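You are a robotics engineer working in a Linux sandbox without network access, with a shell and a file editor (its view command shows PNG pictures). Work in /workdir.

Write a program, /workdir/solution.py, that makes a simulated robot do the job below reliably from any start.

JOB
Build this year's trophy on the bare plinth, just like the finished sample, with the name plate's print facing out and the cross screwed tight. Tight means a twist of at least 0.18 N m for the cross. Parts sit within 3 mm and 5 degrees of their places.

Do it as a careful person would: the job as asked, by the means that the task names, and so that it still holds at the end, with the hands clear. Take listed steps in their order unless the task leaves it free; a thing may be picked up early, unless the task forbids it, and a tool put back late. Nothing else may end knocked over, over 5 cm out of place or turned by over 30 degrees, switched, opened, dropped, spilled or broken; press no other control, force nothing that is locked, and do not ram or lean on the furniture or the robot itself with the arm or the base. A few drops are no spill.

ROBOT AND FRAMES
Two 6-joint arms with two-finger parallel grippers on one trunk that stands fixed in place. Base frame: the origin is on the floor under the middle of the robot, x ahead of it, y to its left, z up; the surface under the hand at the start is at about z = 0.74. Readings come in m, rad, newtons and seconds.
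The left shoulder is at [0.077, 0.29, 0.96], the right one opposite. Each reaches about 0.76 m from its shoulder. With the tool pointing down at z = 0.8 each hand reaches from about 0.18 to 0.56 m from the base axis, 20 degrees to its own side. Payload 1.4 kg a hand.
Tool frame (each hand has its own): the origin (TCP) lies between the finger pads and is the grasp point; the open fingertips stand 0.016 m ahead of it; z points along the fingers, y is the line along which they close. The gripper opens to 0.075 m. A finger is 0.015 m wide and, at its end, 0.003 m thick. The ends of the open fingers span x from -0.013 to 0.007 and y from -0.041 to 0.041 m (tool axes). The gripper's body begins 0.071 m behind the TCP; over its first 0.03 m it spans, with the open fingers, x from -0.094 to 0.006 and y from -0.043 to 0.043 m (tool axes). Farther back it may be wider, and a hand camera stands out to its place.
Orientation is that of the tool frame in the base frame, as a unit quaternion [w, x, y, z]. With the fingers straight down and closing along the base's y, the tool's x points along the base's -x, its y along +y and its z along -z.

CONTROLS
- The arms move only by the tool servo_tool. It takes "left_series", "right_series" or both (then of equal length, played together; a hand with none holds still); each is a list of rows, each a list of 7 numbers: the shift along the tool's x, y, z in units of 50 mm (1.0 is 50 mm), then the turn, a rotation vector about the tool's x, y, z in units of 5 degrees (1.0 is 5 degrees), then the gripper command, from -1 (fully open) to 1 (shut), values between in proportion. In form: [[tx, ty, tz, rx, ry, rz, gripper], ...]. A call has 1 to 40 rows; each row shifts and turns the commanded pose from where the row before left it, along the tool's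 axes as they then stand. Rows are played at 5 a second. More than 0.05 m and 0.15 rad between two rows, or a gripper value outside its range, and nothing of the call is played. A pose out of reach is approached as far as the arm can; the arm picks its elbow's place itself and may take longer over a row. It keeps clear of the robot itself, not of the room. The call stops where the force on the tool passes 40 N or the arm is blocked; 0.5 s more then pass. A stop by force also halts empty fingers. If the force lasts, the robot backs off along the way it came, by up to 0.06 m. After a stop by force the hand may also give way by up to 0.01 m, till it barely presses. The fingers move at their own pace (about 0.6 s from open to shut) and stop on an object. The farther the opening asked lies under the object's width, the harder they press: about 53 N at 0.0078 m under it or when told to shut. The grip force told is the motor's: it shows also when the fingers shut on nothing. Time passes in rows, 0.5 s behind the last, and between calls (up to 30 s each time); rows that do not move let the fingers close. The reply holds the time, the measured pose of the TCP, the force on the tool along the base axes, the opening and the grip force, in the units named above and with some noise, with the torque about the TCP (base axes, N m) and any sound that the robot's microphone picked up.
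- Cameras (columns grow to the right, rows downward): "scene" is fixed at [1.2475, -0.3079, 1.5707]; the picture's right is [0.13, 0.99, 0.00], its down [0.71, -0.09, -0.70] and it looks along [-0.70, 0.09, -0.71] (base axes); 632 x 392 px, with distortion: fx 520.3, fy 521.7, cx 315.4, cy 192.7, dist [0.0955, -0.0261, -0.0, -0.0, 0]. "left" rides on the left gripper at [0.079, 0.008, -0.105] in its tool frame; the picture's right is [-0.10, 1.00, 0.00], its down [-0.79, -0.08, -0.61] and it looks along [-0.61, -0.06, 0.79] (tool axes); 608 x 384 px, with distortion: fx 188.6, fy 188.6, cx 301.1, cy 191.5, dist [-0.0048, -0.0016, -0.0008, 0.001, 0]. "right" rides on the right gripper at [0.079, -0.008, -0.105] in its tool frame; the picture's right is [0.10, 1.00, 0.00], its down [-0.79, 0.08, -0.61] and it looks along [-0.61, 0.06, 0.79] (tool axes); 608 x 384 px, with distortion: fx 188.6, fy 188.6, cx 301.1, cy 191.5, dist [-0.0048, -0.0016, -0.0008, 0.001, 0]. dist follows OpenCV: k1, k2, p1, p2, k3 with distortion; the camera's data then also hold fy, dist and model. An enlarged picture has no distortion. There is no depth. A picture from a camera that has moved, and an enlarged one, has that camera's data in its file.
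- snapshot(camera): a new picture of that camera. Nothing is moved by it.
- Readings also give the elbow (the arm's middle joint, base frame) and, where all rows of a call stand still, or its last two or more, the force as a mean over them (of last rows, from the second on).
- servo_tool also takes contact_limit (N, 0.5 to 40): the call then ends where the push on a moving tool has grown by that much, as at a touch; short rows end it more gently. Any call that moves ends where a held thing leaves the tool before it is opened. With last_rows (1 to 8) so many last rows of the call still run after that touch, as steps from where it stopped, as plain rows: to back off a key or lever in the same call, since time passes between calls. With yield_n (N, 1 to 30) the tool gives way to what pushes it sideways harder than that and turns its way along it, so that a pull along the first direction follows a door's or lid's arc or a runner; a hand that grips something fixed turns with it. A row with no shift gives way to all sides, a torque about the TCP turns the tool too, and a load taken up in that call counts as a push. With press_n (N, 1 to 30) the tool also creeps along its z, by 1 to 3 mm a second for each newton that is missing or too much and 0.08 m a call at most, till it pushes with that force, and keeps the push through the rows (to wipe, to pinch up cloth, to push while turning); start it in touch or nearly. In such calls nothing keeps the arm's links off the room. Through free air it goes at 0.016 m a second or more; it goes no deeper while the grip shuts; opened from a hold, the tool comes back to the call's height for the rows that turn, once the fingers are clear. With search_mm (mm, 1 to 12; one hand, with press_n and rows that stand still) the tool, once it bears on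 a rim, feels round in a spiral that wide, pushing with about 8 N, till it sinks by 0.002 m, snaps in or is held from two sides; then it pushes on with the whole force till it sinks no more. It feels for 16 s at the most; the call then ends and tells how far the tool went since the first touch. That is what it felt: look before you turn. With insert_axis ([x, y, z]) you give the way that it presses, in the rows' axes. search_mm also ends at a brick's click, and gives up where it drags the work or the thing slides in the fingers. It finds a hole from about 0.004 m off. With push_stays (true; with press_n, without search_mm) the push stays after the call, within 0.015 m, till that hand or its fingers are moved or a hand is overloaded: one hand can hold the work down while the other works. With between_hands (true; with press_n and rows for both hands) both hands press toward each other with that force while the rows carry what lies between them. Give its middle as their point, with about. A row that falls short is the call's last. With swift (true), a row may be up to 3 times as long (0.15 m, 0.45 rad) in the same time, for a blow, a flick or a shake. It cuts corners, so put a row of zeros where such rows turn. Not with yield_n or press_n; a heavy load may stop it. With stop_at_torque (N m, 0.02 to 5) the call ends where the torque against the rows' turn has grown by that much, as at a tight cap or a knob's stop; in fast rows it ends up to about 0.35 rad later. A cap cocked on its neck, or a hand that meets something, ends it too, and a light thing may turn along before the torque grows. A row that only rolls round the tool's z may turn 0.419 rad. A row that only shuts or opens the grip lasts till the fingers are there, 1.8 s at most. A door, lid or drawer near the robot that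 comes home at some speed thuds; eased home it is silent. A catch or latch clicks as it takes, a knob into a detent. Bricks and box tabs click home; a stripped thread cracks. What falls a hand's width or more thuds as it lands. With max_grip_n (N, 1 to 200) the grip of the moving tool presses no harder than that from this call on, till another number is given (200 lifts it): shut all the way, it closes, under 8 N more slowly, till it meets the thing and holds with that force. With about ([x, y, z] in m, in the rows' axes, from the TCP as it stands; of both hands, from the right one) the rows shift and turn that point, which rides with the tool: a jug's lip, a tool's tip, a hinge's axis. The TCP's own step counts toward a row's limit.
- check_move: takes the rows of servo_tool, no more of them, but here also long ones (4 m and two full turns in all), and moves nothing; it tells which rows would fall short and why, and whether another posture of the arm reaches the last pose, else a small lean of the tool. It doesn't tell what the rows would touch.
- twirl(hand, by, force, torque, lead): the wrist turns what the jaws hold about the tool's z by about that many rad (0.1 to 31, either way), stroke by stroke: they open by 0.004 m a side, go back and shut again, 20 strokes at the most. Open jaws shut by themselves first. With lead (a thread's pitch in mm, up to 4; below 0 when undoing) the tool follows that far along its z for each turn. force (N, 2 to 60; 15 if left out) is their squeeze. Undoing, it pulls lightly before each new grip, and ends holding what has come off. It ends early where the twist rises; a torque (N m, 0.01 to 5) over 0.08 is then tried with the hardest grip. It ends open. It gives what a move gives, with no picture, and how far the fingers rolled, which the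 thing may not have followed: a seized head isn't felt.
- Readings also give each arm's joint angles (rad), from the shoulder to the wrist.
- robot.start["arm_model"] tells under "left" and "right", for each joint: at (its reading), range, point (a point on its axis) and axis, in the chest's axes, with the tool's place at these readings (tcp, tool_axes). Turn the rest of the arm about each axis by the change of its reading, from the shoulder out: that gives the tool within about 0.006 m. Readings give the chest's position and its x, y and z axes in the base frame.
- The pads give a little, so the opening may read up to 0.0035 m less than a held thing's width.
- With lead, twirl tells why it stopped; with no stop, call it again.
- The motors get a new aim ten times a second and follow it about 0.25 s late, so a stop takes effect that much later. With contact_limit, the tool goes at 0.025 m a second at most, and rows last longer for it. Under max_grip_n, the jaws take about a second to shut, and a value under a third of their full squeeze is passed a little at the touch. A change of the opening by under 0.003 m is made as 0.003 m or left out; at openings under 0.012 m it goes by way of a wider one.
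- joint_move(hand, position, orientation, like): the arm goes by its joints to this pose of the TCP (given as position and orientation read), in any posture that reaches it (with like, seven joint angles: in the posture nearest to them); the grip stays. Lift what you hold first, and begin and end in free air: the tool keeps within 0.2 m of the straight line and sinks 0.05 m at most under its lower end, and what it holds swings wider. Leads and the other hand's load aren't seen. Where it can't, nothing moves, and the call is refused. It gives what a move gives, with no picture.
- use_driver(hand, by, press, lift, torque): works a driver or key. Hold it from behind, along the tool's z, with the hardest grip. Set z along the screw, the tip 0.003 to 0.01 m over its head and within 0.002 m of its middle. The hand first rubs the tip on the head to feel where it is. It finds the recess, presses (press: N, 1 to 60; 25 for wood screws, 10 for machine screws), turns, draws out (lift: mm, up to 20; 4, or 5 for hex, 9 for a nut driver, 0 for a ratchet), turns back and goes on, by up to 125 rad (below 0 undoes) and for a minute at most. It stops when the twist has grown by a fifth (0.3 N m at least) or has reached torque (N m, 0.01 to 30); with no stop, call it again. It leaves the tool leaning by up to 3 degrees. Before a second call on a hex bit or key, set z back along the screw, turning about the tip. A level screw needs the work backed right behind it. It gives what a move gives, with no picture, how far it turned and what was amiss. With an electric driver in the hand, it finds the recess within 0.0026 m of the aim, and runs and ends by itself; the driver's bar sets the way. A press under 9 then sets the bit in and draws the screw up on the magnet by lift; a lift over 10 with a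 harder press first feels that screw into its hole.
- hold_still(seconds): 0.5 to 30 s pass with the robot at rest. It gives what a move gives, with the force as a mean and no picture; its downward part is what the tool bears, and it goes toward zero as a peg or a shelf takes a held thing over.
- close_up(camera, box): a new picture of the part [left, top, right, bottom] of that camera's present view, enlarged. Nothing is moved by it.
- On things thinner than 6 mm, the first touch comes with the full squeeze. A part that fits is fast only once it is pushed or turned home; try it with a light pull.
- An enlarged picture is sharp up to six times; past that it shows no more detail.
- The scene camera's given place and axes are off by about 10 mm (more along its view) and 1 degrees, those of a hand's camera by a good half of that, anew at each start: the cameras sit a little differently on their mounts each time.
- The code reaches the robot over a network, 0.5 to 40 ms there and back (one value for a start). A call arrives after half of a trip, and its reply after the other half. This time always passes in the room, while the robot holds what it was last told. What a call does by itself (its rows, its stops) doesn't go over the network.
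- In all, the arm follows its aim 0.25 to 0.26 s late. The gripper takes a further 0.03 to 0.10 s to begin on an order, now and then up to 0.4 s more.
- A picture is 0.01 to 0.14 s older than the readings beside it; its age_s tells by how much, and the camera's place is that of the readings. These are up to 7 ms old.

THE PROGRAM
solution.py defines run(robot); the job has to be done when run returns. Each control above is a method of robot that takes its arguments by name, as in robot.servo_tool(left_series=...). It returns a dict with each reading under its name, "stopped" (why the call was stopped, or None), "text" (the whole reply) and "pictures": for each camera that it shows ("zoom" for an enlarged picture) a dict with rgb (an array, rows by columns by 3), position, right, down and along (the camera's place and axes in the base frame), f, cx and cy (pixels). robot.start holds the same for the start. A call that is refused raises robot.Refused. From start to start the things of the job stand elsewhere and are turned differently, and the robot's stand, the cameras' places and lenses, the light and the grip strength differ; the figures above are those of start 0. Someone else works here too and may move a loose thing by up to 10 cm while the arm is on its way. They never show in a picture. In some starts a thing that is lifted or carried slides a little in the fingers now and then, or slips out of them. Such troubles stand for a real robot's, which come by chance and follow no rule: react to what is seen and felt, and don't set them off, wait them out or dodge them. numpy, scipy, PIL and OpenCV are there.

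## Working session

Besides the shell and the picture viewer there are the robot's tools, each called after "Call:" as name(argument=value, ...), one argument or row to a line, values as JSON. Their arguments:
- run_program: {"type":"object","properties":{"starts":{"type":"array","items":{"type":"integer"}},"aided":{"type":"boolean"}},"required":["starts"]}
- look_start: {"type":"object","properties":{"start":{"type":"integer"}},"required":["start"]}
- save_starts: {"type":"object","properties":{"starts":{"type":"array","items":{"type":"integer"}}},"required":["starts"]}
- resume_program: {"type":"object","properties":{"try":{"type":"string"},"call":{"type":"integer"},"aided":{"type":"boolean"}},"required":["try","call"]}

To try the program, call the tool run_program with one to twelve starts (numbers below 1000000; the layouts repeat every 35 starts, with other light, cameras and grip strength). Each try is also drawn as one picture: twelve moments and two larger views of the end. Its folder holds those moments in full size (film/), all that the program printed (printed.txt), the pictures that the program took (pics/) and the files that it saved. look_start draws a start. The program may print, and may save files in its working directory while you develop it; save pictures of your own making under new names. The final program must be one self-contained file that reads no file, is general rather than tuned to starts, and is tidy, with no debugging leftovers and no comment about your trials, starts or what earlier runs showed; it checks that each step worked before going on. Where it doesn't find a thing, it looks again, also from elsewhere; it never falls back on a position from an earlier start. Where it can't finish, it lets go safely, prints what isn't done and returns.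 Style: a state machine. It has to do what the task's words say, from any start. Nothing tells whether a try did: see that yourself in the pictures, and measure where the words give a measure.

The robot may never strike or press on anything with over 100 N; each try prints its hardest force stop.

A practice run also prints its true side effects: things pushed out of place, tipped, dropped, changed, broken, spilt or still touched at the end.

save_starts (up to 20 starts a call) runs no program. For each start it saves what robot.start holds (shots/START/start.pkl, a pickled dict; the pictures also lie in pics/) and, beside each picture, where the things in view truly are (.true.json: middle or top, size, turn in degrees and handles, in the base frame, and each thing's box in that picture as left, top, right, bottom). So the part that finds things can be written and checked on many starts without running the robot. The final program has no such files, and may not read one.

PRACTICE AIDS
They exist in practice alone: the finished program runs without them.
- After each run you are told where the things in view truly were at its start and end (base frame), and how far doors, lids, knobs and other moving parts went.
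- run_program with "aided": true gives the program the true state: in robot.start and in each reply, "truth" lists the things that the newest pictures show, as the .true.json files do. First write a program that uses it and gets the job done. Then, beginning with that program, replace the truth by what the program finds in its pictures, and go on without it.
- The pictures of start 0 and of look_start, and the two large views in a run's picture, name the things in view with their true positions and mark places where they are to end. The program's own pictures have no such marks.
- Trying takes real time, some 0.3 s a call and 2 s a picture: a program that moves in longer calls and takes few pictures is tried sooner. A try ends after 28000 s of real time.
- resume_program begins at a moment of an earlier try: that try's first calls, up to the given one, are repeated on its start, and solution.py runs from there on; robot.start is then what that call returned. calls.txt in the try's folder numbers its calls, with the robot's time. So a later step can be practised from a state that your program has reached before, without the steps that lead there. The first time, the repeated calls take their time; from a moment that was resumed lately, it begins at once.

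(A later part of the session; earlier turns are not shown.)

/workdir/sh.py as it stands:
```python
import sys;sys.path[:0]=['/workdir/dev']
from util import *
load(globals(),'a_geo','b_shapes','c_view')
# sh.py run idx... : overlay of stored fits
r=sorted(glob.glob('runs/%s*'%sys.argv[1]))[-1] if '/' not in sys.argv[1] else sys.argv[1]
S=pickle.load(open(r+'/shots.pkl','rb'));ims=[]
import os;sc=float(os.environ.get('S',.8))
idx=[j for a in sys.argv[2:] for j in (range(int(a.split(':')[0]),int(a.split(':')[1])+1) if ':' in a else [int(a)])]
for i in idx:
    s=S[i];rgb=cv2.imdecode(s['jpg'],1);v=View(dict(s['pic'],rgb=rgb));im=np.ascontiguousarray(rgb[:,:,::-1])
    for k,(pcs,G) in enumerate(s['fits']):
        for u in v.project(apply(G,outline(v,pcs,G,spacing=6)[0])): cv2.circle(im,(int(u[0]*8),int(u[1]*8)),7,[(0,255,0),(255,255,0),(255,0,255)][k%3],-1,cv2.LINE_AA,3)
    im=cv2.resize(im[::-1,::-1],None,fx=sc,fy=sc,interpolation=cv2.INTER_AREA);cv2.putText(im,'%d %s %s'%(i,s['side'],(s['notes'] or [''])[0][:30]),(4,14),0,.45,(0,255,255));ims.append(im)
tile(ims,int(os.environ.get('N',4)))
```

```bash
cd /workdir && ls && cat mk.sh && cat build.py && python3 build.py /tmp/tidy.py && wc /tmp/tidy.py && cat dev/e20.py dev/x_dev.py | head -150
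```

```text
bak
build.py
dev
grid.py
l.sh
lay.py
mk.sh
mont.py
p.sh
pics
runs
sh.py
shots
solution.py
start0
tab.py
v
#!/bin/bash
# usage: [R=checkpoint] mk.sh file...   (dev files after the library)
cd /workdir/dev && cat a_geo.py b_shapes.py c_view.py d_body.py e_arm.py f_find.py g_plan.py h_sight.py i_job.py $(for f in "$@"; do echo $f.py; done) > ../solution.py && echo "RESUME='$R'" >> ../solution.py && python3 -m py_compile ../solution.py && rm -rf ../__pycache__
"""Builds the tidy solution.py from the library (drops the development lines)."""
import re,ast,sys
HEAD='''"""Builds the trophy: the name plate into its slot, nine turned parts on to the rod, and the cross screwed tight.

The arms are soft and their readings are off, so each arm is first calibrated against the plinth, and every
fine move is measured with the hand cameras by fitting the known shapes of the things to edges in the pictures.
The class Job, at the end, is the state machine.
"""

'''
TAIL='''

def run(robot):
    Job(robot).run()
'''
s=''.join(open('/workdir/dev/%s.py'%f).read() for f in 'a_geo b_shapes c_view d_body e_arm f_find g_plan h_sight i_job'.split())
s=''.join(l for l in s.splitlines(True) if not(re.match(r'\s*(note|checkpoint|peek)\(',l) or l.rstrip().endswith('#dev')))
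s=re.sub(r'(\S)\n{2,}(# -{20})',r'\1\n\n\n\2',HEAD+s.rstrip()+'\n'+TAIL)
tree=ast.parse(s)
names=[n.id for n in ast.walk(tree) if isinstance(n,ast.Name) and isinstance(n.ctx,ast.Load)]+[n.attr for n in ast.walk(tree) if isinstance(n,ast.Attribute) and isinstance(n.ctx,ast.Load)]
defs=[n.name for n in ast.walk(tree) if isinstance(n,(ast.FunctionDef,ast.ClassDef))]+[n.id for t in tree.body if isinstance(t,ast.Assign) for g in t.targets for n in ast.walk(g) if isinstance(n,ast.Name)]+[n.attr for n in ast.walk(tree) if isinstance(n,ast.Attribute) and isinstance(n.ctx,ast.Store)]+[a.asname or a.name for t in tree.body if isinstance(t,(ast.Import,ast.ImportFrom)) for a in t.names]
states=re.findall(r'(\w+) = auto\(\)',s)
print('unused:',sorted({d for d in defs if d not in names and not d.startswith('__') and d.upper() not in states}))
for f in [n for n in ast.walk(tree) if isinstance(n,ast.FunctionDef)]:
    st={n.id for n in ast.walk(f) if isinstance(n,ast.Name) and isinstance(n.ctx,ast.Store)}|{a.arg for a in f.args.args};ld={n.id for n in ast.walk(f) if isinstance(n,ast.Name) and isinstance(n.ctx,ast.Load)}
    if st-ld-{'_','self'}: print('unused in',f.name,st-ld-{'_','self'})
import builtins
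known=set(dir(builtins))|set(defs)|{n.id for n in ast.walk(tree) if isinstance(n,ast.Name) and isinstance(n.ctx,ast.Store)}|{n.arg for n in ast.walk(tree) if isinstance(n,ast.arg)}|{n.name for n in ast.walk(tree) if isinstance(n,ast.ExceptHandler)}
print('undefined:',{n.id for n in ast.walk(tree) if isinstance(n,ast.Name)}-known)
print('long:',[i+1 for i,l in enumerate(s.splitlines()) if len(l)>140],'lines',s.count('\n'))
print('suspect:',re.findall(r".*(?:note\(|DEV|peek|#dev|STOP_AFTER|').*",re.sub(r'"""[\s\S]*?"""|".*?"|#.*','',s))[:10])
open(sys.argv[1] if len(sys.argv)>1 else '/workdir/solution.py','w').write(s)
unused: []
undefined: set()
long: [] lines 2617
suspect: []
  2617  17187 142899 /tmp/tidy.py
STOP_AFTER=9
def peek(J,n):
    if not DEV.get('T'): return
    T={t['name']:t for t in J.robot.snapshot(camera='scene').get('truth',())}
    LOG('      truth',[(t['centre'],t['yaw'],t['tilt']) for t in (T.get(n),T.get('bare plinth')) if t])
def main(robot):
    if RESUME: J=restore(RESUME,robot);J.robot=robot
    else: J=Job(robot)
    J.run()

import pickle,os,time,traceback
np.set_printoptions(precision=2,suppress=True,linewidth=200)
DEV=dict(calls=0,shots=[],t0=time.time())
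def LOG(*a):
    if 'solution' in globals().get('__file__','solution'): print(*a,file=open('log.txt','a'))
    else: print(*a)
class Counted:
    def __init__(s,r): s.r=r;s.start=r.start;s.Refused=r.Refused
    def __getattr__(s,n):
        def f(**k):
            if n=='servo_tool' and DEV.get('slip') is not None:
                key=DEV['slip'][0]+'_series';R=k.get(key,())
                if len(R)>=8:
                    i=int(DEV['slip'][1]*(len(R)-4))
                    for r in R[i:i+3]: r[6]=max(-1,1-2*(DEV['slip'][2]+.008)/WIDEST)
                    LOG('   DROP at row %d of %d'%(i,len(R)));DEV['slip']=None
            DEV['calls']+=1;x=getattr(s.r,n)(**k)
            if x.get('stopped') or 'sound' in x['text'].lower(): print('   !',DEV['calls'],x.get('stopped'),[l for l in x['text'].split('\n') if 'sound' in l.lower()])
            for t in x.get('truth',()): DEV.setdefault('T',{})[t['name']]=t
            return x
        return f
    def __reduce__(s): return (int,())
def note(*a,shot=None,**k):
    if shot:
        A,p=shot;DEV['shots'].append(dict(pic={k:v for k,v in p.items() if k!='rgb'},jpg=cv2.imencode('.png',p['rgb'])[1],side=A.side,links=A.links,camera=A.camera,mount=A.mount,w=A.opening,call=DEV['calls'],colour=A.table_colour,fits=[],notes=[]));return
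    text=' '.join('%.2f'%x if isinstance(x,float) else str(x) for x in a)
    if k and DEV['shots']: DEV['shots'][-1]['fits']+=list(k.values());DEV['shots'][-1]['notes'].append(text)
    if a: LOG('%d[%d]'%(DEV['calls'],len(DEV['shots'])-1),text)
def checkpoint(J,label):
    for A in J.arms: A.reply={k:v for k,v in A.reply.items() if k!='pictures'}
    pickle.dump((J.__dict__ and flat(J),DEV['calls'],DEV.get('T')),open('ck_%04d_%s.pkl'%(DEV['calls'],label.replace(' ','_')),'wb'))
class Pk(pickle.Pickler):
    def persistent_id(s,o): return o.__name__ if isinstance(o,type) and globals().get(o.__name__) is o and o.__module__==__name__ else None
class Up(pickle.Unpickler):
    def persistent_load(s,n): return globals()[n]
def flat(J):
    import io;b=io.BytesIO();Pk(b).dump(J);return b.getvalue()
def restore(path,robot):
    if '*' in path:
        import glob
        return restore(min(glob.glob(path),key=lambda p:sum(np.abs(np.array(A.reply[A.side+'_joint angles'])-robot.start[A.side+'_joint angles']).sum() for A in restore(p,None).arms)),robot)
    import io;b,DEV['calls'],DEV['T']=pickle.load(open(path,'rb'));J=Up(io.BytesIO(b)).load()
    for A in J.arms: A.robot=robot;A.__dict__.setdefault("weight",0.)
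    return J
def run(robot):
    robot=Counted(robot);DEV['T']={t['name']:t for t in robot.start.get('truth',())}
    try: main(robot)
    except Exception: traceback.print_exc()
    pickle.dump(DEV['shots'],open('shots.pkl','wb'));pickle.dump(DEV.get('nudges'),open('nudges.pkl','wb'));print('real time %.0f'%(time.time()-DEV['t0']))
def weigh(A,name):
    if not WEIGH: return
    A.ease();q=A.joints;r=[]
    for s in (1,-1,1,-1,1,-1):
        A.follow([q+s*np.array([0,0,.012,.02,0,0])],.01);A.play([A.aim]*2);r.append(A.aim-A.motors-SAG)
    A.move([q]);g=-A.linkage.weight_torques(q,1.)/STIFFNESS
    print('   weigh',name,'model %.2f'%A.weight,'J3,J4:',(np.mean(r,0)/g)[2:4])
WEIGH=False
_restore=restore
def restore(path,robot):
    J=_restore(path,robot);d=J.bench.__dict__
    d.setdefault('fallen',set());J.__dict__.setdefault('misses',Counter());J.__dict__.setdefault('fumbles',0);J.__dict__.setdefault('watched_plinth',None)
    if 'holder' in J.bench.loose or d.pop('holder_empty',0): d['fallen'].add('name plate')
    return J
```

```bash
cd /workdir && cp -r dev bak/dev_10 && ./mk.sh x_truth x_dev e20
```

```text
(no output)
```

Call:
run_program(
  starts=[350,351,353,354,357,362,363,364,366,367,368,369],
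)

```text
start 350: the program ran to its end; ended at 1587 s after 1094 calls; force stops 0; side effects: none; picture: runs/063_start350/film.png
truly, at the start (base frame, m): round foot middle [0.448, -0.371, 0.747], turned 161.0 degrees; large ring middle [0.664, 0.072, 0.745], turned 93.0 degrees; cone middle [0.407, 0.161, 0.753], turned 31.0 degrees; medium ring middle [0.462, -0.129, 0.745], turned 49.0 degrees; stem middle [0.577, -0.161, 0.757], turned 103.0 degrees; small ring middle [0.506, 0.206, 0.745], turned 122.0 degrees; collar middle [0.516, 0.111, 0.747], turned -33.0 degrees; neck middle [0.677, 0.006, 0.747], turned 152.0 degrees; crown middle [0.401, 0.229, 0.756], turned -101.0 degrees; name plate middle [0.57, -0.271, 0.76], turned -93.0 degrees; cross middle [0.34, 0.019, 0.748], turned 64.0 degrees; bare plinth middle [0.52, -0.01, 0.84], turned -90.0 degrees; plate holder middle [0.57, -0.271, 0.746], turned -93.0 degrees
truly, at the end (base frame, m): round foot middle [0.529, -0.01, 0.777], turned -158.0 degrees; large ring middle [0.528, -0.01, 0.789], turned 95.0 degrees; cone middle [0.528, -0.01, 0.807], turned 8.0 degrees; medium ring middle [0.528, -0.011, 0.824], turned 55.0 degrees; stem middle [0.528, -0.01, 0.846], turned 115.0 degrees; small ring middle [0.528, -0.011, 0.868], turned 96.0 degrees; collar middle [0.528, -0.011, 0.88], turned -50.0 degrees; neck middle [0.528, -0.011, 0.894], turned 146.0 degrees; crown middle [0.528, -0.01, 0.917], turned -130.0 degrees; name plate middle [0.468, -0.009, 0.778], turned -90.0 degrees; cross middle [0.528, -0.01, 0.952], turned -93.0 degrees; plate holder middle [0.57, -0.271, 0.746], turned -93.0 degrees
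Trouble in PICK: the left hand is held back by something
The trophy is built and its cross is tight.
real time 3458

start 351: the program ran to its end; ended at 1360 s after 888 calls; force stops 0; side effects: none; picture: runs/063_start351/film.png
truly, at the start (base frame, m): round foot middle [0.336, -0.229, 0.747], turned 10.0 degrees; large ring middle [0.239, -0.11, 0.745], turned -56.0 degrees; cone middle [0.274, 0.227, 0.753], turned 137.0 degrees; medium ring middle [0.553, -0.033, 0.745], turned 83.0 degrees; stem middle [0.251, 0.115, 0.757], turned 72.0 degrees; small ring middle [0.399, 0.208, 0.745], turned -176.0 degrees; collar middle [0.532, 0.142, 0.747], turned 3.0 degrees; neck middle [0.449, -0.253, 0.747], turned -14.0 degrees; crown middle [0.468, 0.121, 0.756], turned 98.0 degrees; name plate middle [0.534, -0.293, 0.76], turned -98.0 degrees; cross middle [0.262, -0.228, 0.748], turned 128.0 degrees; bare plinth middle [0.37, -0.01, 0.84], turned -90.0 degrees; sample sign middle [0.603, 0.28, 0.76], turned -90.0 degrees; finished trophy middle [0.676, 0.052, 0.857], turned -122.0 degrees; plate holder middle [0.534, -0.293, 0.746], turned -98.0 degrees
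truly, at the end (base frame, m): round foot middle [0.378, -0.01, 0.777], turned 78.0 degrees; large ring middle [0.378, -0.011, 0.789], turned -137.0 degrees; cone middle [0.378, -0.011, 0.807], turned 111.0 degrees; medium ring middle [0.379, -0.01, 0.825], turned 95.0 degrees; stem middle [0.378, -0.01, 0.846], turned 113.0 degrees; small ring middle [0.379, -0.01, 0.868], turned 150.0 degrees; collar middle [0.379, -0.01, 0.88], turned -45.0 degrees; neck middle [0.379, -0.01, 0.894], turned 15.0 degrees; crown middle [0.378, -0.01, 0.917], turned 69.0 degrees; name plate middle [0.318, -0.01, 0.778], turned -90.0 degrees; cross middle [0.378, -0.01, 0.952], turned 1.0 degrees; plate holder middle [0.534, -0.293, 0.746], turned -98.0 degrees; bare plinth middle [0.37, -0.01, 0.84], turned -90.0 degrees
The trophy is built and its cross is tight.
real time 3049

start 353: the program ran to its end; ended at 1427 s after 922 calls; force stops 0; side effects: none; picture: runs/063_start353/film.png
truly, at the start (base frame, m): round foot middle [0.679, -0.369, 0.747], turned -142.0 degrees; large ring middle [0.3, -0.337, 0.745], turned 138.0 degrees; cone middle [0.543, 0.169, 0.753], turned 39.0 degrees; medium ring middle [0.305, -0.269, 0.745], turned -83.0 degrees; stem middle [0.429, -0.418, 0.757], turned -99.0 degrees; small ring middle [0.248, -0.052, 0.745], turned -149.0 degrees; collar middle [0.546, -0.146, 0.747], turned -91.0 degrees; neck middle [0.506, -0.304, 0.747], turned 35.0 degrees; crown middle [0.332, 0.046, 0.756], turned -146.0 degrees; name plate middle [0.486, -0.44, 0.76], turned -93.0 degrees; cross middle [0.433, -0.246, 0.748], turned -143.0 degrees; bare plinth middle [0.42, -0.11, 0.84], turned -90.0 degrees; plate holder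 middle [0.486, -0.44, 0.746], turned -93.0 degrees
truly, at the end (base frame, m): round foot middle [0.428, -0.11, 0.777], turned -117.0 degrees; large ring middle [0.428, -0.11, 0.789], turned -128.0 degrees; cone middle [0.428, -0.11, 0.807], turned 5.0 degrees; medium ring middle [0.428, -0.11, 0.824], turned -121.0 degrees; stem middle [0.429, -0.11, 0.846], turned -56.0 degrees; small ring middle [0.429, -0.11, 0.868], turned 151.0 degrees; collar middle [0.429, -0.111, 0.88], turned -87.0 degrees; neck middle [0.429, -0.11, 0.894], turned 56.0 degrees; crown middle [0.428, -0.111, 0.917], turned -162.0 degrees; name plate middle [0.368, -0.109, 0.778], turned -90.0 degrees; cross middle [0.428, -0.11, 0.952], turned -109.0 degrees; bare plinth middle [0.42, -0.11, 0.84], turned -90.0 degrees; plate holder middle [0.486, -0.44, 0.746], turned -93.0 degrees
The trophy is built and its cross is tight.
real time 3216

start 354: the program ran to its end; ended at 1539 s after 1015 calls; force stops 0; side effects: none; picture: runs/063_start354/film.png
truly, at the start (base frame, m): round foot middle [0.396, -0.16, 0.747], turned -97.0 degrees; large ring middle [0.274, 0.271, 0.745], turned 164.0 degrees; cone middle [0.3, 0.424, 0.753], turned 37.0 degrees; medium ring middle [0.301, -0.154, 0.745], turned 4.0 degrees; stem middle [0.526, 0.097, 0.757], turned -148.0 degrees; small ring middle [0.397, 0.203, 0.745], turned 39.0 degrees; collar middle [0.541, 0.364, 0.747], turned -100.0 degrees; neck middle [0.52, -0.005, 0.747], turned 110.0 degrees; crown middle [0.242, 0.127, 0.756], turned -50.0 degrees; name plate middle [0.536, -0.242, 0.76], turned -68.0 degrees; cross middle [0.609, 0.044, 0.748], turned 62.0 degrees; bare plinth middle [0.42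, 0.09, 0.84], turned -90.0 degrees; finished trophy middle [0.581, 0.211, 0.857], turned -105.0 degrees; plate holder middle [0.536, -0.242, 0.746], turned -68.0 degrees; sample sign middle [0.653, 0.38, 0.76], turned -90.0 degrees
truly, at the end (base frame, m): round foot middle [0.428, 0.09, 0.777], turned -73.0 degrees; large ring middle [0.428, 0.09, 0.789], turned -138.0 degrees; cone middle [0.429, 0.09, 0.807], turned -50.0 degrees; medium ring middle [0.429, 0.09, 0.824], turned -13.0 degrees; stem middle [0.429, 0.09, 0.846], turned -155.0 degrees; small ring middle [0.428, 0.089, 0.868], turned 20.0 degrees; collar middle [0.428, 0.09, 0.88], turned -143.0 degrees; neck middle [0.428, 0.09, 0.894], turned 116.0 degrees; crown middle [0.428, 0.09, 0.917], turned 34.0 degrees; name plate middle [0.368, 0.091, 0.778], turned -90.0 degrees; cross middle [0.428, 0.09, 0.952], turned -90.0 degrees; bare plinth middle [0.42, 0.09, 0.84], turned -90.0 degrees; plate holder middle [0.535, -0.241, 0.746], turned -68.0 degrees; finished trophy middle [0.581, 0.211, 0.857], turned -105.0 degrees
The trophy is built and its cross is tight.
real time 3368

start 357: the program ran to its end; ended at 1502 s after 969 calls; force stops 0; side effects: none; picture: runs/063_start357/film.png
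truly, at the start (base frame, m): round foot middle [0.372, -0.013, 0.747], turned 57.0 degrees; large ring middle [0.588, 0.21, 0.745], turned -71.0 degrees; cone middle [0.522, 0.312, 0.753], turned 82.0 degrees; medium ring middle [0.498, 0.179, 0.745], turned 100.0 degrees; stem middle [0.738, -0.108, 0.757], turned 58.0 degrees; small ring middle [0.426, 0.059, 0.745], turned -8.0 degrees; collar middle [0.511, -0.164, 0.747], turned -132.0 degrees; neck middle [0.633, -0.169, 0.747], turned -3.0 degrees; crown middle [0.508, 0.4, 0.756], turned -27.0 degrees; name plate middle [0.703, -0.273, 0.76], turned -74.0 degrees; cross middle [0.408, -0.139, 0.748], turned -12.0 degrees
truly, at the end (base frame, m): round foot middle [0.528, -0.01, 0.777], turned 45.0 degrees; large ring middle [0.528, -0.01, 0.789], turned -95.0 degrees; cone middle [0.528, -0.011, 0.807], turned 45.0 degrees; medium ring middle [0.528, -0.01, 0.824], turned 79.0 degrees; stem middle [0.529, -0.01, 0.846], turned 69.0 degrees; small ring middle [0.529, -0.01, 0.868], turned -12.0 degrees; collar middle [0.528, -0.01, 0.88], turned -123.0 degrees; neck middle [0.528, -0.01, 0.894], turned 10.0 degrees; crown middle [0.529, -0.01, 0.917], turned -81.0 degrees; name plate middle [0.468, -0.01, 0.778], turned -90.0 degrees; cross middle [0.528, -0.01, 0.952], turned -25.0 degrees
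The trophy is built and its cross is tight.
real time 3240

start 362: the program ran to its end; ended at 1685 s after 1119 calls; force stops 0; side effects: none; picture: runs/063_start362/film.png
truly, at the start (base frame, m): round foot middle [0.328, -0.244, 0.747], turned 104.0 degrees; large ring middle [0.431, -0.047, 0.745], turned 84.0 degrees; cone middle [0.303, 0.209, 0.753], turned -66.0 degrees; medium ring middle [0.366, -0.141, 0.745], turned -37.0 degrees; stem middle [0.561, -0.151, 0.757], turned -152.0 degrees; small ring middle [0.298, 0.135, 0.745], turned -9.0 degrees; collar middle [0.391, 0.263, 0.747], turned 57.0 degrees; neck middle [0.262, -0.153, 0.747], turned -3.0 degrees; crown middle [0.52, 0.343, 0.756], turned -102.0 degrees; name plate middle [0.434, -0.233, 0.76], turned -80.0 degrees; cross middle [0.58, -0.065, 0.748], turned -155.0 degrees; bare plinth middle [0.47, 0.09, 0.84], turned -90.0 degrees; plate holder middle [0.434, -0.233, 0.746], turned -80.0 degrees; finished trophy middle [0.672, 0.215, 0.857], turned -66.0 degrees
truly, at the end (base frame, m): round foot middle [0.478, 0.09, 0.777], turned 89.0 degrees; large ring middle [0.478, 0.09, 0.789], turned 91.0 degrees; cone middle [0.478, 0.09, 0.807], turned -29.0 degrees; medium ring middle [0.478, 0.09, 0.825], turned -92.0 degrees; stem middle [0.479, 0.09, 0.846], turned -128.0 degrees; small ring middle [0.478, 0.09, 0.868], turned 24.0 degrees; collar middle [0.478, 0.09, 0.88], turned 32.0 degrees; neck middle [0.479, 0.09, 0.894], turned -49.0 degrees; crown middle [0.478, 0.09, 0.917], turned -141.0 degrees; name plate middle [0.418, 0.091, 0.778], turned -90.0 degrees; cross middle [0.478, 0.09, 0.952], turned 0.0 degrees; plate holder middle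 [0.435, -0.233, 0.746], turned -80.0 degrees; bare plinth middle [0.47, 0.09, 0.84], turned -90.0 degrees
   ! 115 stopped in row 6 (right hand): the held thing left the tool; the commanded pose is now the measured one []
Trouble in PICK: the right arm was stopped (stopped in row 6 (right hand): the held thing left the tool; the commanded pose is now the measured one)
   ! 449 stopped in row 7 (right hand): the held thing left the tool; the commanded pose is now the measured one []
Trouble in PICK: the right arm was stopped (stopped in row 7 (right hand): the held thing left the tool; the commanded pose is now the measured one)
The trophy is built and its cross is tight.
real time 3536

start 363: the program ran to its end; ended at 1496 s after 976 calls; force stops 0; side effects: none; picture: runs/063_start363/film.png
truly, at the start (base frame, m): round foot middle [0.553, -0.239, 0.747], turned 33.0 degrees; large ring middle [0.316, 0.212, 0.745], turned 115.0 degrees; cone middle [0.27, 0.077, 0.753], turned -55.0 degrees; medium ring middle [0.533, -0.044, 0.745], turned -143.0 degrees; stem middle [0.478, -0.2, 0.757], turned 171.0 degrees; small ring middle [0.409, 0.176, 0.745], turned 108.0 degrees; collar middle [0.551, 0.05, 0.747], turned 138.0 degrees; neck middle [0.607, -0.119, 0.747], turned 82.0 degrees; crown middle [0.349, -0.014, 0.756], turned 171.0 degrees; name plate middle [0.487, -0.438, 0.76], turned -71.0 degrees; cross middle [0.452, 0.009, 0.748], turned -83.0 degrees; bare plinth middle [0.42, -0.11, 0.84], turned -90.0 degrees; plate holder middle [0.487, -0.438, 0.746], turned -71.0 degrees; sample sign middle [0.653, 0.18, 0.76], turned -90.0 degrees
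truly, at the end (base frame, m): round foot middle [0.428, -0.11, 0.777], turned 62.0 degrees; large ring middle [0.428, -0.11, 0.789], turned 130.0 degrees; cone middle [0.428, -0.111, 0.807], turned -27.0 degrees; medium ring middle [0.428, -0.111, 0.824], turned -118.0 degrees; stem middle [0.428, -0.111, 0.846], turned 103.0 degrees; small ring middle [0.428, -0.111, 0.868], turned 76.0 degrees; collar middle [0.428, -0.111, 0.88], turned 111.0 degrees; neck middle [0.429, -0.111, 0.894], turned 55.0 degrees; crown middle [0.429, -0.111, 0.917], turned 162.0 degrees; name plate middle [0.368, -0.109, 0.778], turned -90.0 degrees; cross middle [0.428, -0.11, 0.952], turned -35.0 degrees; bare plinth middle [0.42, -0.11, 0.84], turned -90.0 degrees; plate holder middle [0.487, -0.438, 0.746], turned -71.0 degrees
The trophy is built and its cross is tight.
real time 3476

start 364: the program ran to its end; ended at 1473 s after 954 calls; force stops 0; side effects: none; picture: runs/063_start364/film.png
truly, at the start (base frame, m): round foot middle [0.539, -0.298, 0.747], turned -144.0 degrees; large ring middle [0.533, -0.069, 0.745], turned -11.0 degrees; cone middle [0.343, 0.098, 0.753], turned -165.0 degrees; medium ring middle [0.302, -0.408, 0.745], turned 32.0 degrees; stem middle [0.215, -0.251, 0.757], turned -154.0 degrees; small ring middle [0.278, 0.061, 0.745], turned -13.0 degrees; collar middle [0.267, 0.133, 0.747], turned 165.0 degrees; neck middle [0.439, -0.191, 0.747], turned -67.0 degrees; crown middle [0.224, -0.047, 0.756], turned 29.0 degrees; name plate middle [0.348, -0.26, 0.76], turned -118.0 degrees; cross middle [0.441, -0.427, 0.748], turned 2.0 degrees; plate holder middle [0.348, -0.26, 0.746], turned -118.0 degrees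; bare plinth middle [0.37, -0.06, 0.84], turned -90.0 degrees; finished trophy middle [0.671, 0.028, 0.857], turned -74.0 degrees; sample sign middle [0.603, 0.23, 0.76], turned -90.0 degrees
truly, at the end (base frame, m): round foot middle [0.378, -0.06, 0.777], turned -107.0 degrees; large ring middle [0.378, -0.06, 0.789], turned 12.0 degrees; cone middle [0.378, -0.06, 0.807], turned -164.0 degrees; medium ring middle [0.378, -0.06, 0.824], turned 144.0 degrees; stem middle [0.379, -0.061, 0.846], turned -72.0 degrees; small ring middle [0.378, -0.06, 0.868], turned 13.0 degrees; collar middle [0.378, -0.06, 0.88], turned -162.0 degrees; neck middle [0.378, -0.06, 0.894], turned -52.0 degrees; crown middle [0.378, -0.06, 0.917], turned 96.0 degrees; name plate middle [0.318, -0.059, 0.778], turned -90.0 degrees; cross middle [0.378, -0.06, 0.952], turned -22.0 degrees; plate holder middle [0.349, -0.26, 0.746], turned -118.0 degrees; bare plinth middle [0.37, -0.06, 0.84], turned -90.0 degrees
   ! 237 stopped in row 5 (right hand): the held thing left the tool; the commanded pose is now the measured one []
Trouble in THREAD: the right arm was stopped (stopped in row 5 (right hand): the held thing left the tool; the commanded pose is now the measured one)
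The trophy is built and its cross is tight.
real time 3401

start 366: the program ran to its end; ended at 1410 s after 932 calls; force stops 0; side effects: none; picture: runs/063_start366/film.png
truly, at the start (base frame, m): round foot middle [0.463, -0.046, 0.747], turned -137.0 degrees; large ring middle [0.508, 0.226, 0.745], turned -108.0 degrees; cone middle [0.264, 0.023, 0.753], turned -37.0 degrees; medium ring middle [0.265, -0.117, 0.745], turned 147.0 degrees; stem middle [0.601, -0.284, 0.757], turned 38.0 degrees; small ring middle [0.285, 0.167, 0.745], turned 129.0 degrees; collar middle [0.365, 0.211, 0.747], turned -90.0 degrees; neck middle [0.698, -0.134, 0.747], turned 5.0 degrees; crown middle [0.545, -0.057, 0.756], turned 19.0 degrees; name plate middle [0.398, -0.255, 0.76], turned -119.0 degrees; cross middle [0.535, 0.158, 0.748], turned 149.0 degrees; plate holder middle [0.398, -0.255, 0.746], turned -119.0 degrees; bare plinth middle [0.42, 0.09, 0.84], turned -90.0 degrees
truly, at the end (base frame, m): round foot middle [0.429, 0.09, 0.777], turned -123.0 degrees; large ring middle [0.428, 0.09, 0.789], turned -130.0 degrees; cone middle [0.428, 0.091, 0.807], turned 17.0 degrees; medium ring middle [0.428, 0.09, 0.825], turned 105.0 degrees; stem middle [0.428, 0.091, 0.847], turned 81.0 degrees; small ring middle [0.428, 0.09, 0.869], turned 173.0 degrees; collar middle [0.429, 0.09, 0.88], turned -108.0 degrees; neck middle [0.429, 0.09, 0.894], turned 37.0 degrees; crown middle [0.428, 0.09, 0.917], turned 33.0 degrees; name plate middle [0.368, 0.09, 0.778], turned -90.0 degrees; cross middle [0.428, 0.09, 0.952], turned 31.0 degrees; plate holder middle [0.4, -0.254, 0.746], turned -119.0 degrees; bare plinth middle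 [0.42, 0.09, 0.84], turned -90.0 degrees
The trophy is built and its cross is tight.
real time 3309

start 367: the program ran to its end; ended at 1556 s after 1026 calls; force stops 0; side effects: none; picture: runs/063_start367/film.png
truly, at the start (base frame, m): round foot middle [0.493, -0.231, 0.747], turned -114.0 degrees; large ring middle [0.347, 0.299, 0.745], turned -11.0 degrees; cone middle [0.562, 0.157, 0.753], turned 50.0 degrees; medium ring middle [0.384, -0.144, 0.745], turned -103.0 degrees; stem middle [0.212, -0.336, 0.757], turned -47.0 degrees; small ring middle [0.215, 0.004, 0.745], turned 41.0 degrees; collar middle [0.314, 0.127, 0.747], turned 117.0 degrees; neck middle [0.501, -0.002, 0.747], turned 57.0 degrees; crown middle [0.195, 0.127, 0.756], turned -143.0 degrees; name plate middle [0.35, -0.293, 0.76], turned -90.0 degrees; cross middle [0.294, -0.207, 0.748], turned -43.0 degrees; bare plinth middle [0.37, -0.01, 0.84], turned -90.0 degrees; plate holder middle [0.35, -0.293, 0.746], turned -90.0 degrees; sample sign middle [0.603, 0.28, 0.76], turned -90.0 degrees; finished trophy middle [0.694, 0.045, 0.857], turned -81.0 degrees
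truly, at the end (base frame, m): round foot middle [0.378, -0.01, 0.777], turned -81.0 degrees; large ring middle [0.378, -0.011, 0.789], turned -10.0 degrees; cone middle [0.379, -0.011, 0.807], turned 6.0 degrees; medium ring middle [0.378, -0.01, 0.825], turned -88.0 degrees; stem middle [0.379, -0.01, 0.846], turned 10.0 degrees; small ring middle [0.379, -0.01, 0.868], turned 130.0 degrees; collar middle [0.379, -0.01, 0.88], turned 130.0 degrees; neck middle [0.379, -0.01, 0.894], turned 40.0 degrees; crown middle [0.378, -0.011, 0.917], turned 164.0 degrees; name plate middle [0.318, -0.01, 0.778], turned -90.0 degrees; cross middle [0.378, -0.01, 0.952], turned -2.0 degrees; plate holder middle [0.352, -0.293, 0.746], turned -90.0 degrees; bare plinth middle [0.37, -0.01, 0.84], turned -90.0 degrees; sample sign middle [0.603, 0.28, 0.76], turned -90.0 degrees
The trophy is built and its cross is tight.
real time 3319

start 368: the program ran to its end; ended at 1595 s after 1066 calls; force stops 0; side effects: none; picture: runs/063_start368/film.png
truly, at the start (base frame, m): round foot middle [0.589, -0.28, 0.747], turned -117.0 degrees; large ring middle [0.395, -0.032, 0.745], turned 92.0 degrees; cone middle [0.444, 0.12, 0.753], turned 65.0 degrees; medium ring middle [0.475, -0.22, 0.745], turned -11.0 degrees; stem middle [0.684, -0.254, 0.757], turned 80.0 degrees; small ring middle [0.371, 0.027, 0.745], turned 153.0 degrees; collar middle [0.514, 0.164, 0.747], turned 65.0 degrees; neck middle [0.328, -0.026, 0.747], turned 88.0 degrees; crown middle [0.589, 0.022, 0.756], turned -54.0 degrees; name plate middle [0.544, -0.466, 0.76], turned -58.0 degrees; cross middle [0.367, -0.466, 0.748], turned -13.0 degrees; bare plinth middle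 [0.52, -0.11, 0.84], turned -90.0 degrees
truly, at the end (base frame, m): round foot middle [0.528, -0.11, 0.777], turned -97.0 degrees; large ring middle [0.528, -0.11, 0.789], turned 103.0 degrees; cone middle [0.529, -0.11, 0.807], turned 55.0 degrees; medium ring middle [0.529, -0.11, 0.825], turned -130.0 degrees; stem middle [0.529, -0.11, 0.847], turned 96.0 degrees; small ring middle [0.529, -0.11, 0.868], turned 131.0 degrees; collar middle [0.529, -0.11, 0.88], turned 35.0 degrees; neck middle [0.528, -0.11, 0.894], turned 43.0 degrees; crown middle [0.529, -0.11, 0.917], turned -76.0 degrees; name plate middle [0.468, -0.11, 0.778], turned -90.0 degrees; cross middle [0.528, -0.11, 0.952], turned -6.0 degrees; bare plinth middle [0.52, -0.11, 0.84], turned -90.0 degrees; plate holder middle [0.544, -0.466, 0.746], turned -58.0 degrees
   ! 411 stopped in row 6 (right hand): the held thing left the tool; the commanded pose is now the measured one []
Trouble in THREAD: the right arm was stopped (stopped in row 6 (right hand): the held thing left the tool; the commanded pose is now the measured one)
The trophy is built and its cross is tight.
real time 3634

start 369: the program ran to its end; ended at 1388 s after 913 calls; force stops 0; side effects: none; picture: runs/063_start369/film.png
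truly, at the start (base frame, m): round foot middle [0.339, -0.297, 0.747], turned -175.0 degrees; large ring middle [0.302, 0.055, 0.745], turned -3.0 degrees; cone middle [0.299, 0.13, 0.753], turned -150.0 degrees; medium ring middle [0.528, 0.027, 0.745], turned -178.0 degrees; stem middle [0.539, -0.538, 0.757], turned -74.0 degrees; small ring middle [0.424, 0.09, 0.745], turned -13.0 degrees; collar middle [0.454, 0.162, 0.747], turned -129.0 degrees; neck middle [0.438, -0.382, 0.747], turned 140.0 degrees; crown middle [0.43, 0.007, 0.756], turned 161.0 degrees; name plate middle [0.532, -0.324, 0.76], turned -102.0 degrees; cross middle [0.31, -0.023, 0.748], turned -19.0 degrees; bare plinth middle [0.42, -0.11, 0.84], turned -90.0 degrees; plate holder middle [0.532, -0.324, 0.746], turned -102.0 degrees
truly, at the end (base frame, m): round foot middle [0.428, -0.11, 0.777], turned -88.0 degrees; large ring middle [0.428, -0.11, 0.789], turned 9.0 degrees; cone middle [0.428, -0.11, 0.807], turned -133.0 degrees; medium ring middle [0.428, -0.11, 0.824], turned 162.0 degrees; stem middle [0.429, -0.11, 0.846], turned -20.0 degrees; small ring middle [0.429, -0.11, 0.868], turned -37.0 degrees; collar middle [0.428, -0.111, 0.88], turned -163.0 degrees; neck middle [0.428, -0.11, 0.894], turned 174.0 degrees; crown middle [0.428, -0.111, 0.917], turned 145.0 degrees; name plate middle [0.368, -0.109, 0.778], turned -90.0 degrees; cross middle [0.428, -0.11, 0.952], turned -109.0 degrees; bare plinth middle [0.42, -0.11, 0.84], turned -90.0 degrees; plate holder middle [0.532, -0.324, 0.746], turned -102.0 degrees
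The trophy is built and its cross is tight.
real time 3244
```

```bash
cd /workdir && cat l.sh && for r in runs/063_*; do echo $r; grep -h "in place name plate" $r/log.txt | tail -3; done; grep -n -B12 -A8 "held back" runs/063_start350/log.txt | cut -c1-220 | head -60
```

```text
cat /workdir/runs/$1/log.txt 2>/dev/null | sed 's/  */ /g' | grep -v '^$' | cut -c1-${2:-200}
runs/063_start350
146[52] in place name plate [ 0.   0.6 -0.2  0.1 -6.6 -2. ]
1090[251] in place name plate [ 0.   0.2  0.  -0.1  5.6 -0.1]
runs/063_start351
153[58] in place name plate [-0.   0.4  0.  -1.1 -4.5  7.1]
884[223] in place name plate [ 0.   0.5  0.  -1.7  3.9  4.2]
runs/063_start353
138[50] in place name plate [ 0.   0.7 -0.2  0.4 -3.  -1.7]
918[228] in place name plate [-0.   0.8  0.  -0.4 -1.1 -1.1]
runs/063_start354
171[52] in place name plate [ -0.    0.6   0.   -0.3 -13.1  -1.3]
1011[252] in place name plate [ 0.  -0.1 -0.   0.   3.5  1. ]
runs/063_start357
156[53] in place name plate [ -0.   -0.3   0.    0.5 -11.7  -0.9]
965[223] in place name plate [ 0.  -0.7 -0.   0.4 11.8  1.3]
runs/063_start362
254[73] in place name plate [ -0.   -0.2  -0.5  -1.  -30.5   0.4]
1115[275] in place name plate [ 0.  -0.4 -0.   0.3 18.3  2.9]
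runs/063_start363
138[51] in place name plate [ -0.    0.7   0.   -0.3 -12.7  -0.7]
972[234] in place name plate [ 0.   0.5  0.  -0.5  1.  -0.9]
runs/063_start364
162[61] in place name plate [ 0.   0.6  0.  -0.1  3.7  0.2]
950[236] in place name plate [ 0.   0.1  0.  -0.4 22.4  1.6]
runs/063_start366
144[54] in place name plate [ 0.1  0.2 -0.2 -0.6  9.  -0.8]
928[241] in place name plate [ 0.   0.1  0.  -1.  12.6 -1. ]
runs/063_start367
156[60] in place name plate [ 0.  -0.3  0.   0.8 -1.2 -1.4]
1022[256] in place name plate [ 0.  -0.2 -0.  -0.1 11.1  2.5]
runs/063_start368
141[51] in place name plate [ 0.   0.4 -0.1  0.1 -9.3 -1.6]
1062[263] in place name plate [ 0.   0.   0.  -0.2 14.8  0.2]
runs/063_start369
174[50] in place name plate [ 0.1  0.6 -0.2 -0.5 -6.8 -2.4]
909[220] in place name plate [-0.  -0.4 -0.   0.   0.4 -0.5]
232-531[152] sight [ 0.4 -0.3] 6.10 tilt [-0.5 -0.2] 0.97 0.96 [-0.  0.  0.  1.  1.  1.] 1.00 0.92 [-0. -5.  2.  7. -3. -7.] 
233-535[154] sight [0.1 0.1] -9.34 tilt [ 0.6 -1. ] 0.95 1.00 [0. 0. 0. 0. 0. 1.] 1.00 0.95 [-0. -4.  2.  6. -5. -5.] 
234-535[154] lower 56 of 55.66
235-540[154] == VERIFY collar
236-541[155] plinth 0.99 [-1.15  0.03 -2.2  -1.86 -2.61 -3.15]
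237-542[156] measure collar 0.93 1.00 [-0.5 -2.4  1.5  5.5 -3.   0.1]
238-542[156] in place collar [-0.5 -2.4  1.5  5.5 -3.   0.1]
239-542[156] == CHOOSE collar
240-542[156] == PICK neck
241-542[156] pick neck left 54.00 -41.80 3.42 0.03 up [0. 0. 1.] at [ 0.68 -0.01  0.74] pad [ 0.   -0.    9.89]
242-549[158] measure neck 0.98 0.92 [ 6.3 -1.  -2.1  0.4 -0.1 -0. ]
243-552[159] measure neck 0.47 0.81 [ 3.1  0.5 -0.6  1.1  3.  -0.2]
244:575[159] TROUBLE the left hand is held back by something
245-575[159] == RECOVER neck
246-579[159] == CHOOSE neck
247-579[159] == PICK neck
248-579[159] pick neck right 54.00 39.48 7.27 0.03 up [0. 0. 1.] at [ 0.69 -0.01  0.73] pad [0.   0.   9.89]
249-586[161] measure neck 1.00 0.90 [-2.7 -5.6  0.7 -2.  -0.7 -0. ]
250-589[162] measure neck 1.00 0.92 [-1.3  0.2  0.2 -1.6 -3.   0.1]
251-599[162] settle [ 0.4  0.2  0.6  0.2 -0.1 -0.1]
252-600[162] closed 15.60 17.00
```

View /workdir/runs/063_start350/film.png

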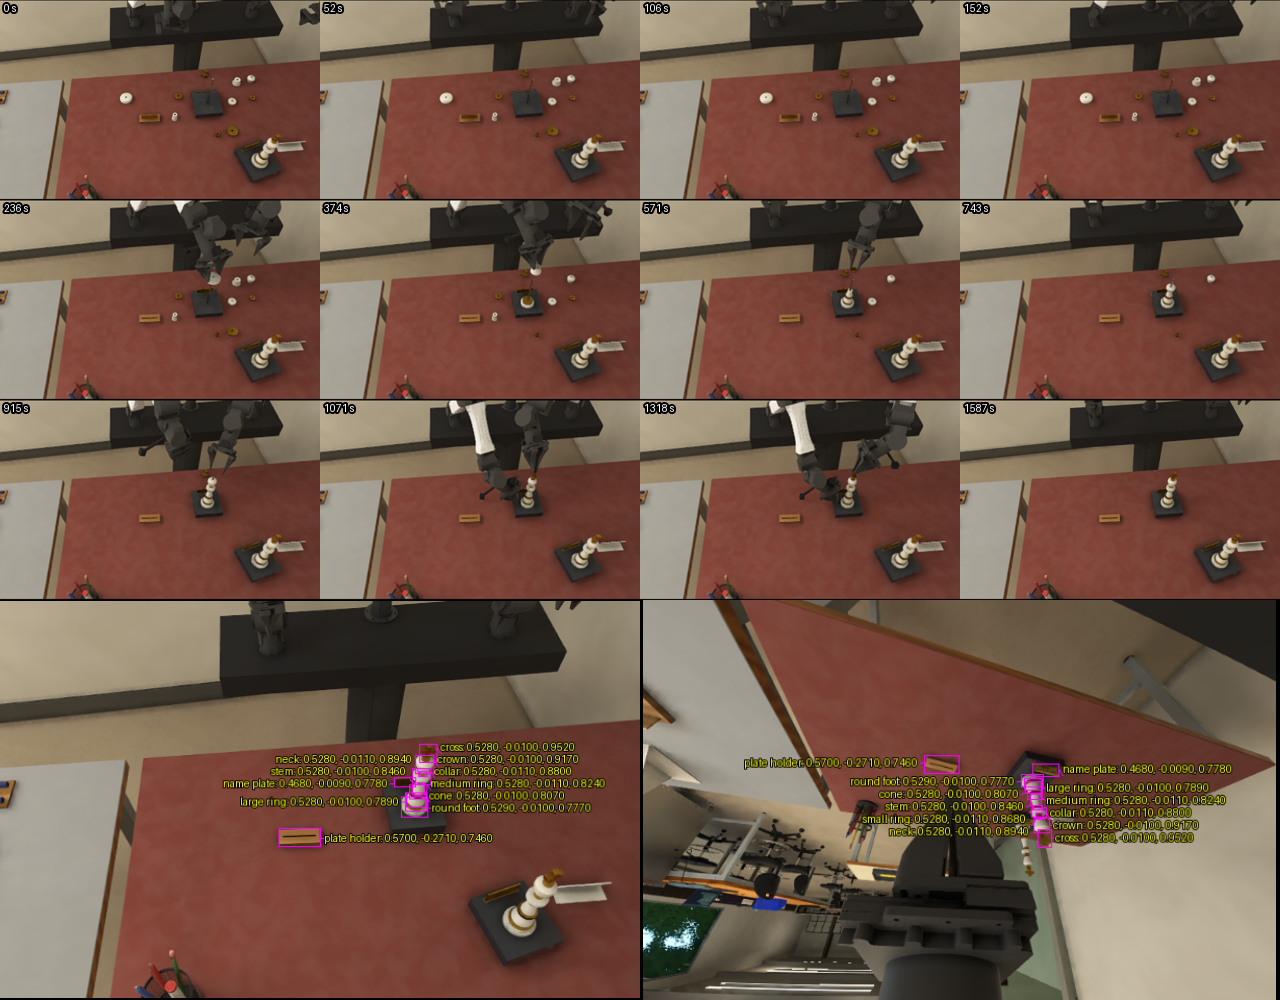

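```bash
cd /workdir && S=1 N=2 python3 sh.py runs/063_start350 157:160 && sed -n 548,580p runs/063_start350/calls.txt | cut -c1-250; grep -n "held back" -B32 -A4 dev/e_arm.py | head -120
```

```text
548 695.8 s close_up
549 695.9 s close_up
550 698.4 s servo_tool
551 699.3 s servo_tool
552 699.3 s close_up
553 700.9 s servo_tool
554 702.1 s servo_tool
555 703.3 s servo_tool
556 704.4 s servo_tool
557 705.7 s servo_tool
558 707.1 s servo_tool
559 708.3 s servo_tool
560 709.6 s servo_tool
561 711.0 s servo_tool
562 713.0 s servo_tool
563 714.9 s servo_tool
564 716.9 s servo_tool
565 720.1 s servo_tool
566 721.4 s servo_tool
567 722.5 s servo_tool
568 723.7 s servo_tool
569 724.8 s servo_tool
570 725.9 s servo_tool
571 727.0 s servo_tool
572 728.2 s servo_tool
573 729.3 s servo_tool
574 730.8 s servo_tool
575 732.1 s servo_tool
576 733.3 s servo_tool
577 734.6 s servo_tool
578 735.7 s servo_tool
579 736.5 s joint_move
580 743.0 s servo_tool
208-        """Goes straight down from a tool pose, by a depth or as far as there is room."""
209-        postures = self.posture(np.array([shifted(tool, -each * UP) for each in np.arange(0, max(depth, MM), 0.002)]))
210-        free = (self.linkage.slack(postures) > 0.03) & (self.clearance(postures, obstacles) > 0.002)
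211-        count = int(np.argmin(np.r_[free, False]))
212-        if count:
213-            note('lower',2*count,'of',depth/MM)
214-            self.move(postures[:count], 0.006)
215-
216-    def shoulder_lift(self, joints, point):
217-        """The turn of the shoulder alone, the arm's one exact move, for each metre that a point of the hand is to rise."""
218-        return np.eye(6)[1] / self.linkage.jacobian(joints, point)[2, 1]
219-
220-    def sink(self, point, depth):
221-        self.move(self.joints - depth * self.shoulder_lift(self.joints, point), 0.003)
222-
223-    def settle(self, goal, gauge, point):
224-        """Nudges single joints until a point of the hand and the hand's turn are within tolerance of the goal.
225-
226-        The gauge turns a miss into multiples of its tolerance. The aim of a joint that sticks leads more each time.
227-        """
228-        ways, leads = np.zeros(6), np.zeros(6)
229-        for _ in range(25):
230-            tool, joints = self.tool, self.joints
231-            miss = gauge @ np.r_[apply(goal, point) - apply(tool, point), turn_vector(goal[:3, :3] @ tool[:3, :3].T)]
232-            if np.linalg.norm(miss[:3]) < 1 and np.linalg.norm(miss[3:]) < 1.5:
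233-                break
234-            slopes = gauge @ self.linkage.jacobian(joints, apply(tool, point))
235-            steps = np.array([np.linalg.lstsq(slopes * used, miss, rcond=None)[0] * used for used in JOINT_SETS])
236-            step = steps[np.argmin(np.sum((miss - steps @ slopes.T) ** 2, 1) + JOINT_SETS @ np.sum((slopes * SCATTER) ** 2, 0))]
237-            leads = np.where(np.sign(step) * ways > 0, leads + 0.0025, 0.0)
238-            ways, target = np.sign(step), self.easy_aim + step
239-            if leads.max() > 0.025 or self.linkage.slack(joints + step) < -0.02:
240:                raise Trouble("the %s hand is held back by something" % self.side)
241-            aim = target + ways * (self.band(joints) + leads)
242-            self.play([*np.linspace(self.aim, aim, 2 + int(np.abs(step).max() / 0.012))[1:], aim, target])
243-        note('settle',miss.round(1))
244-
```

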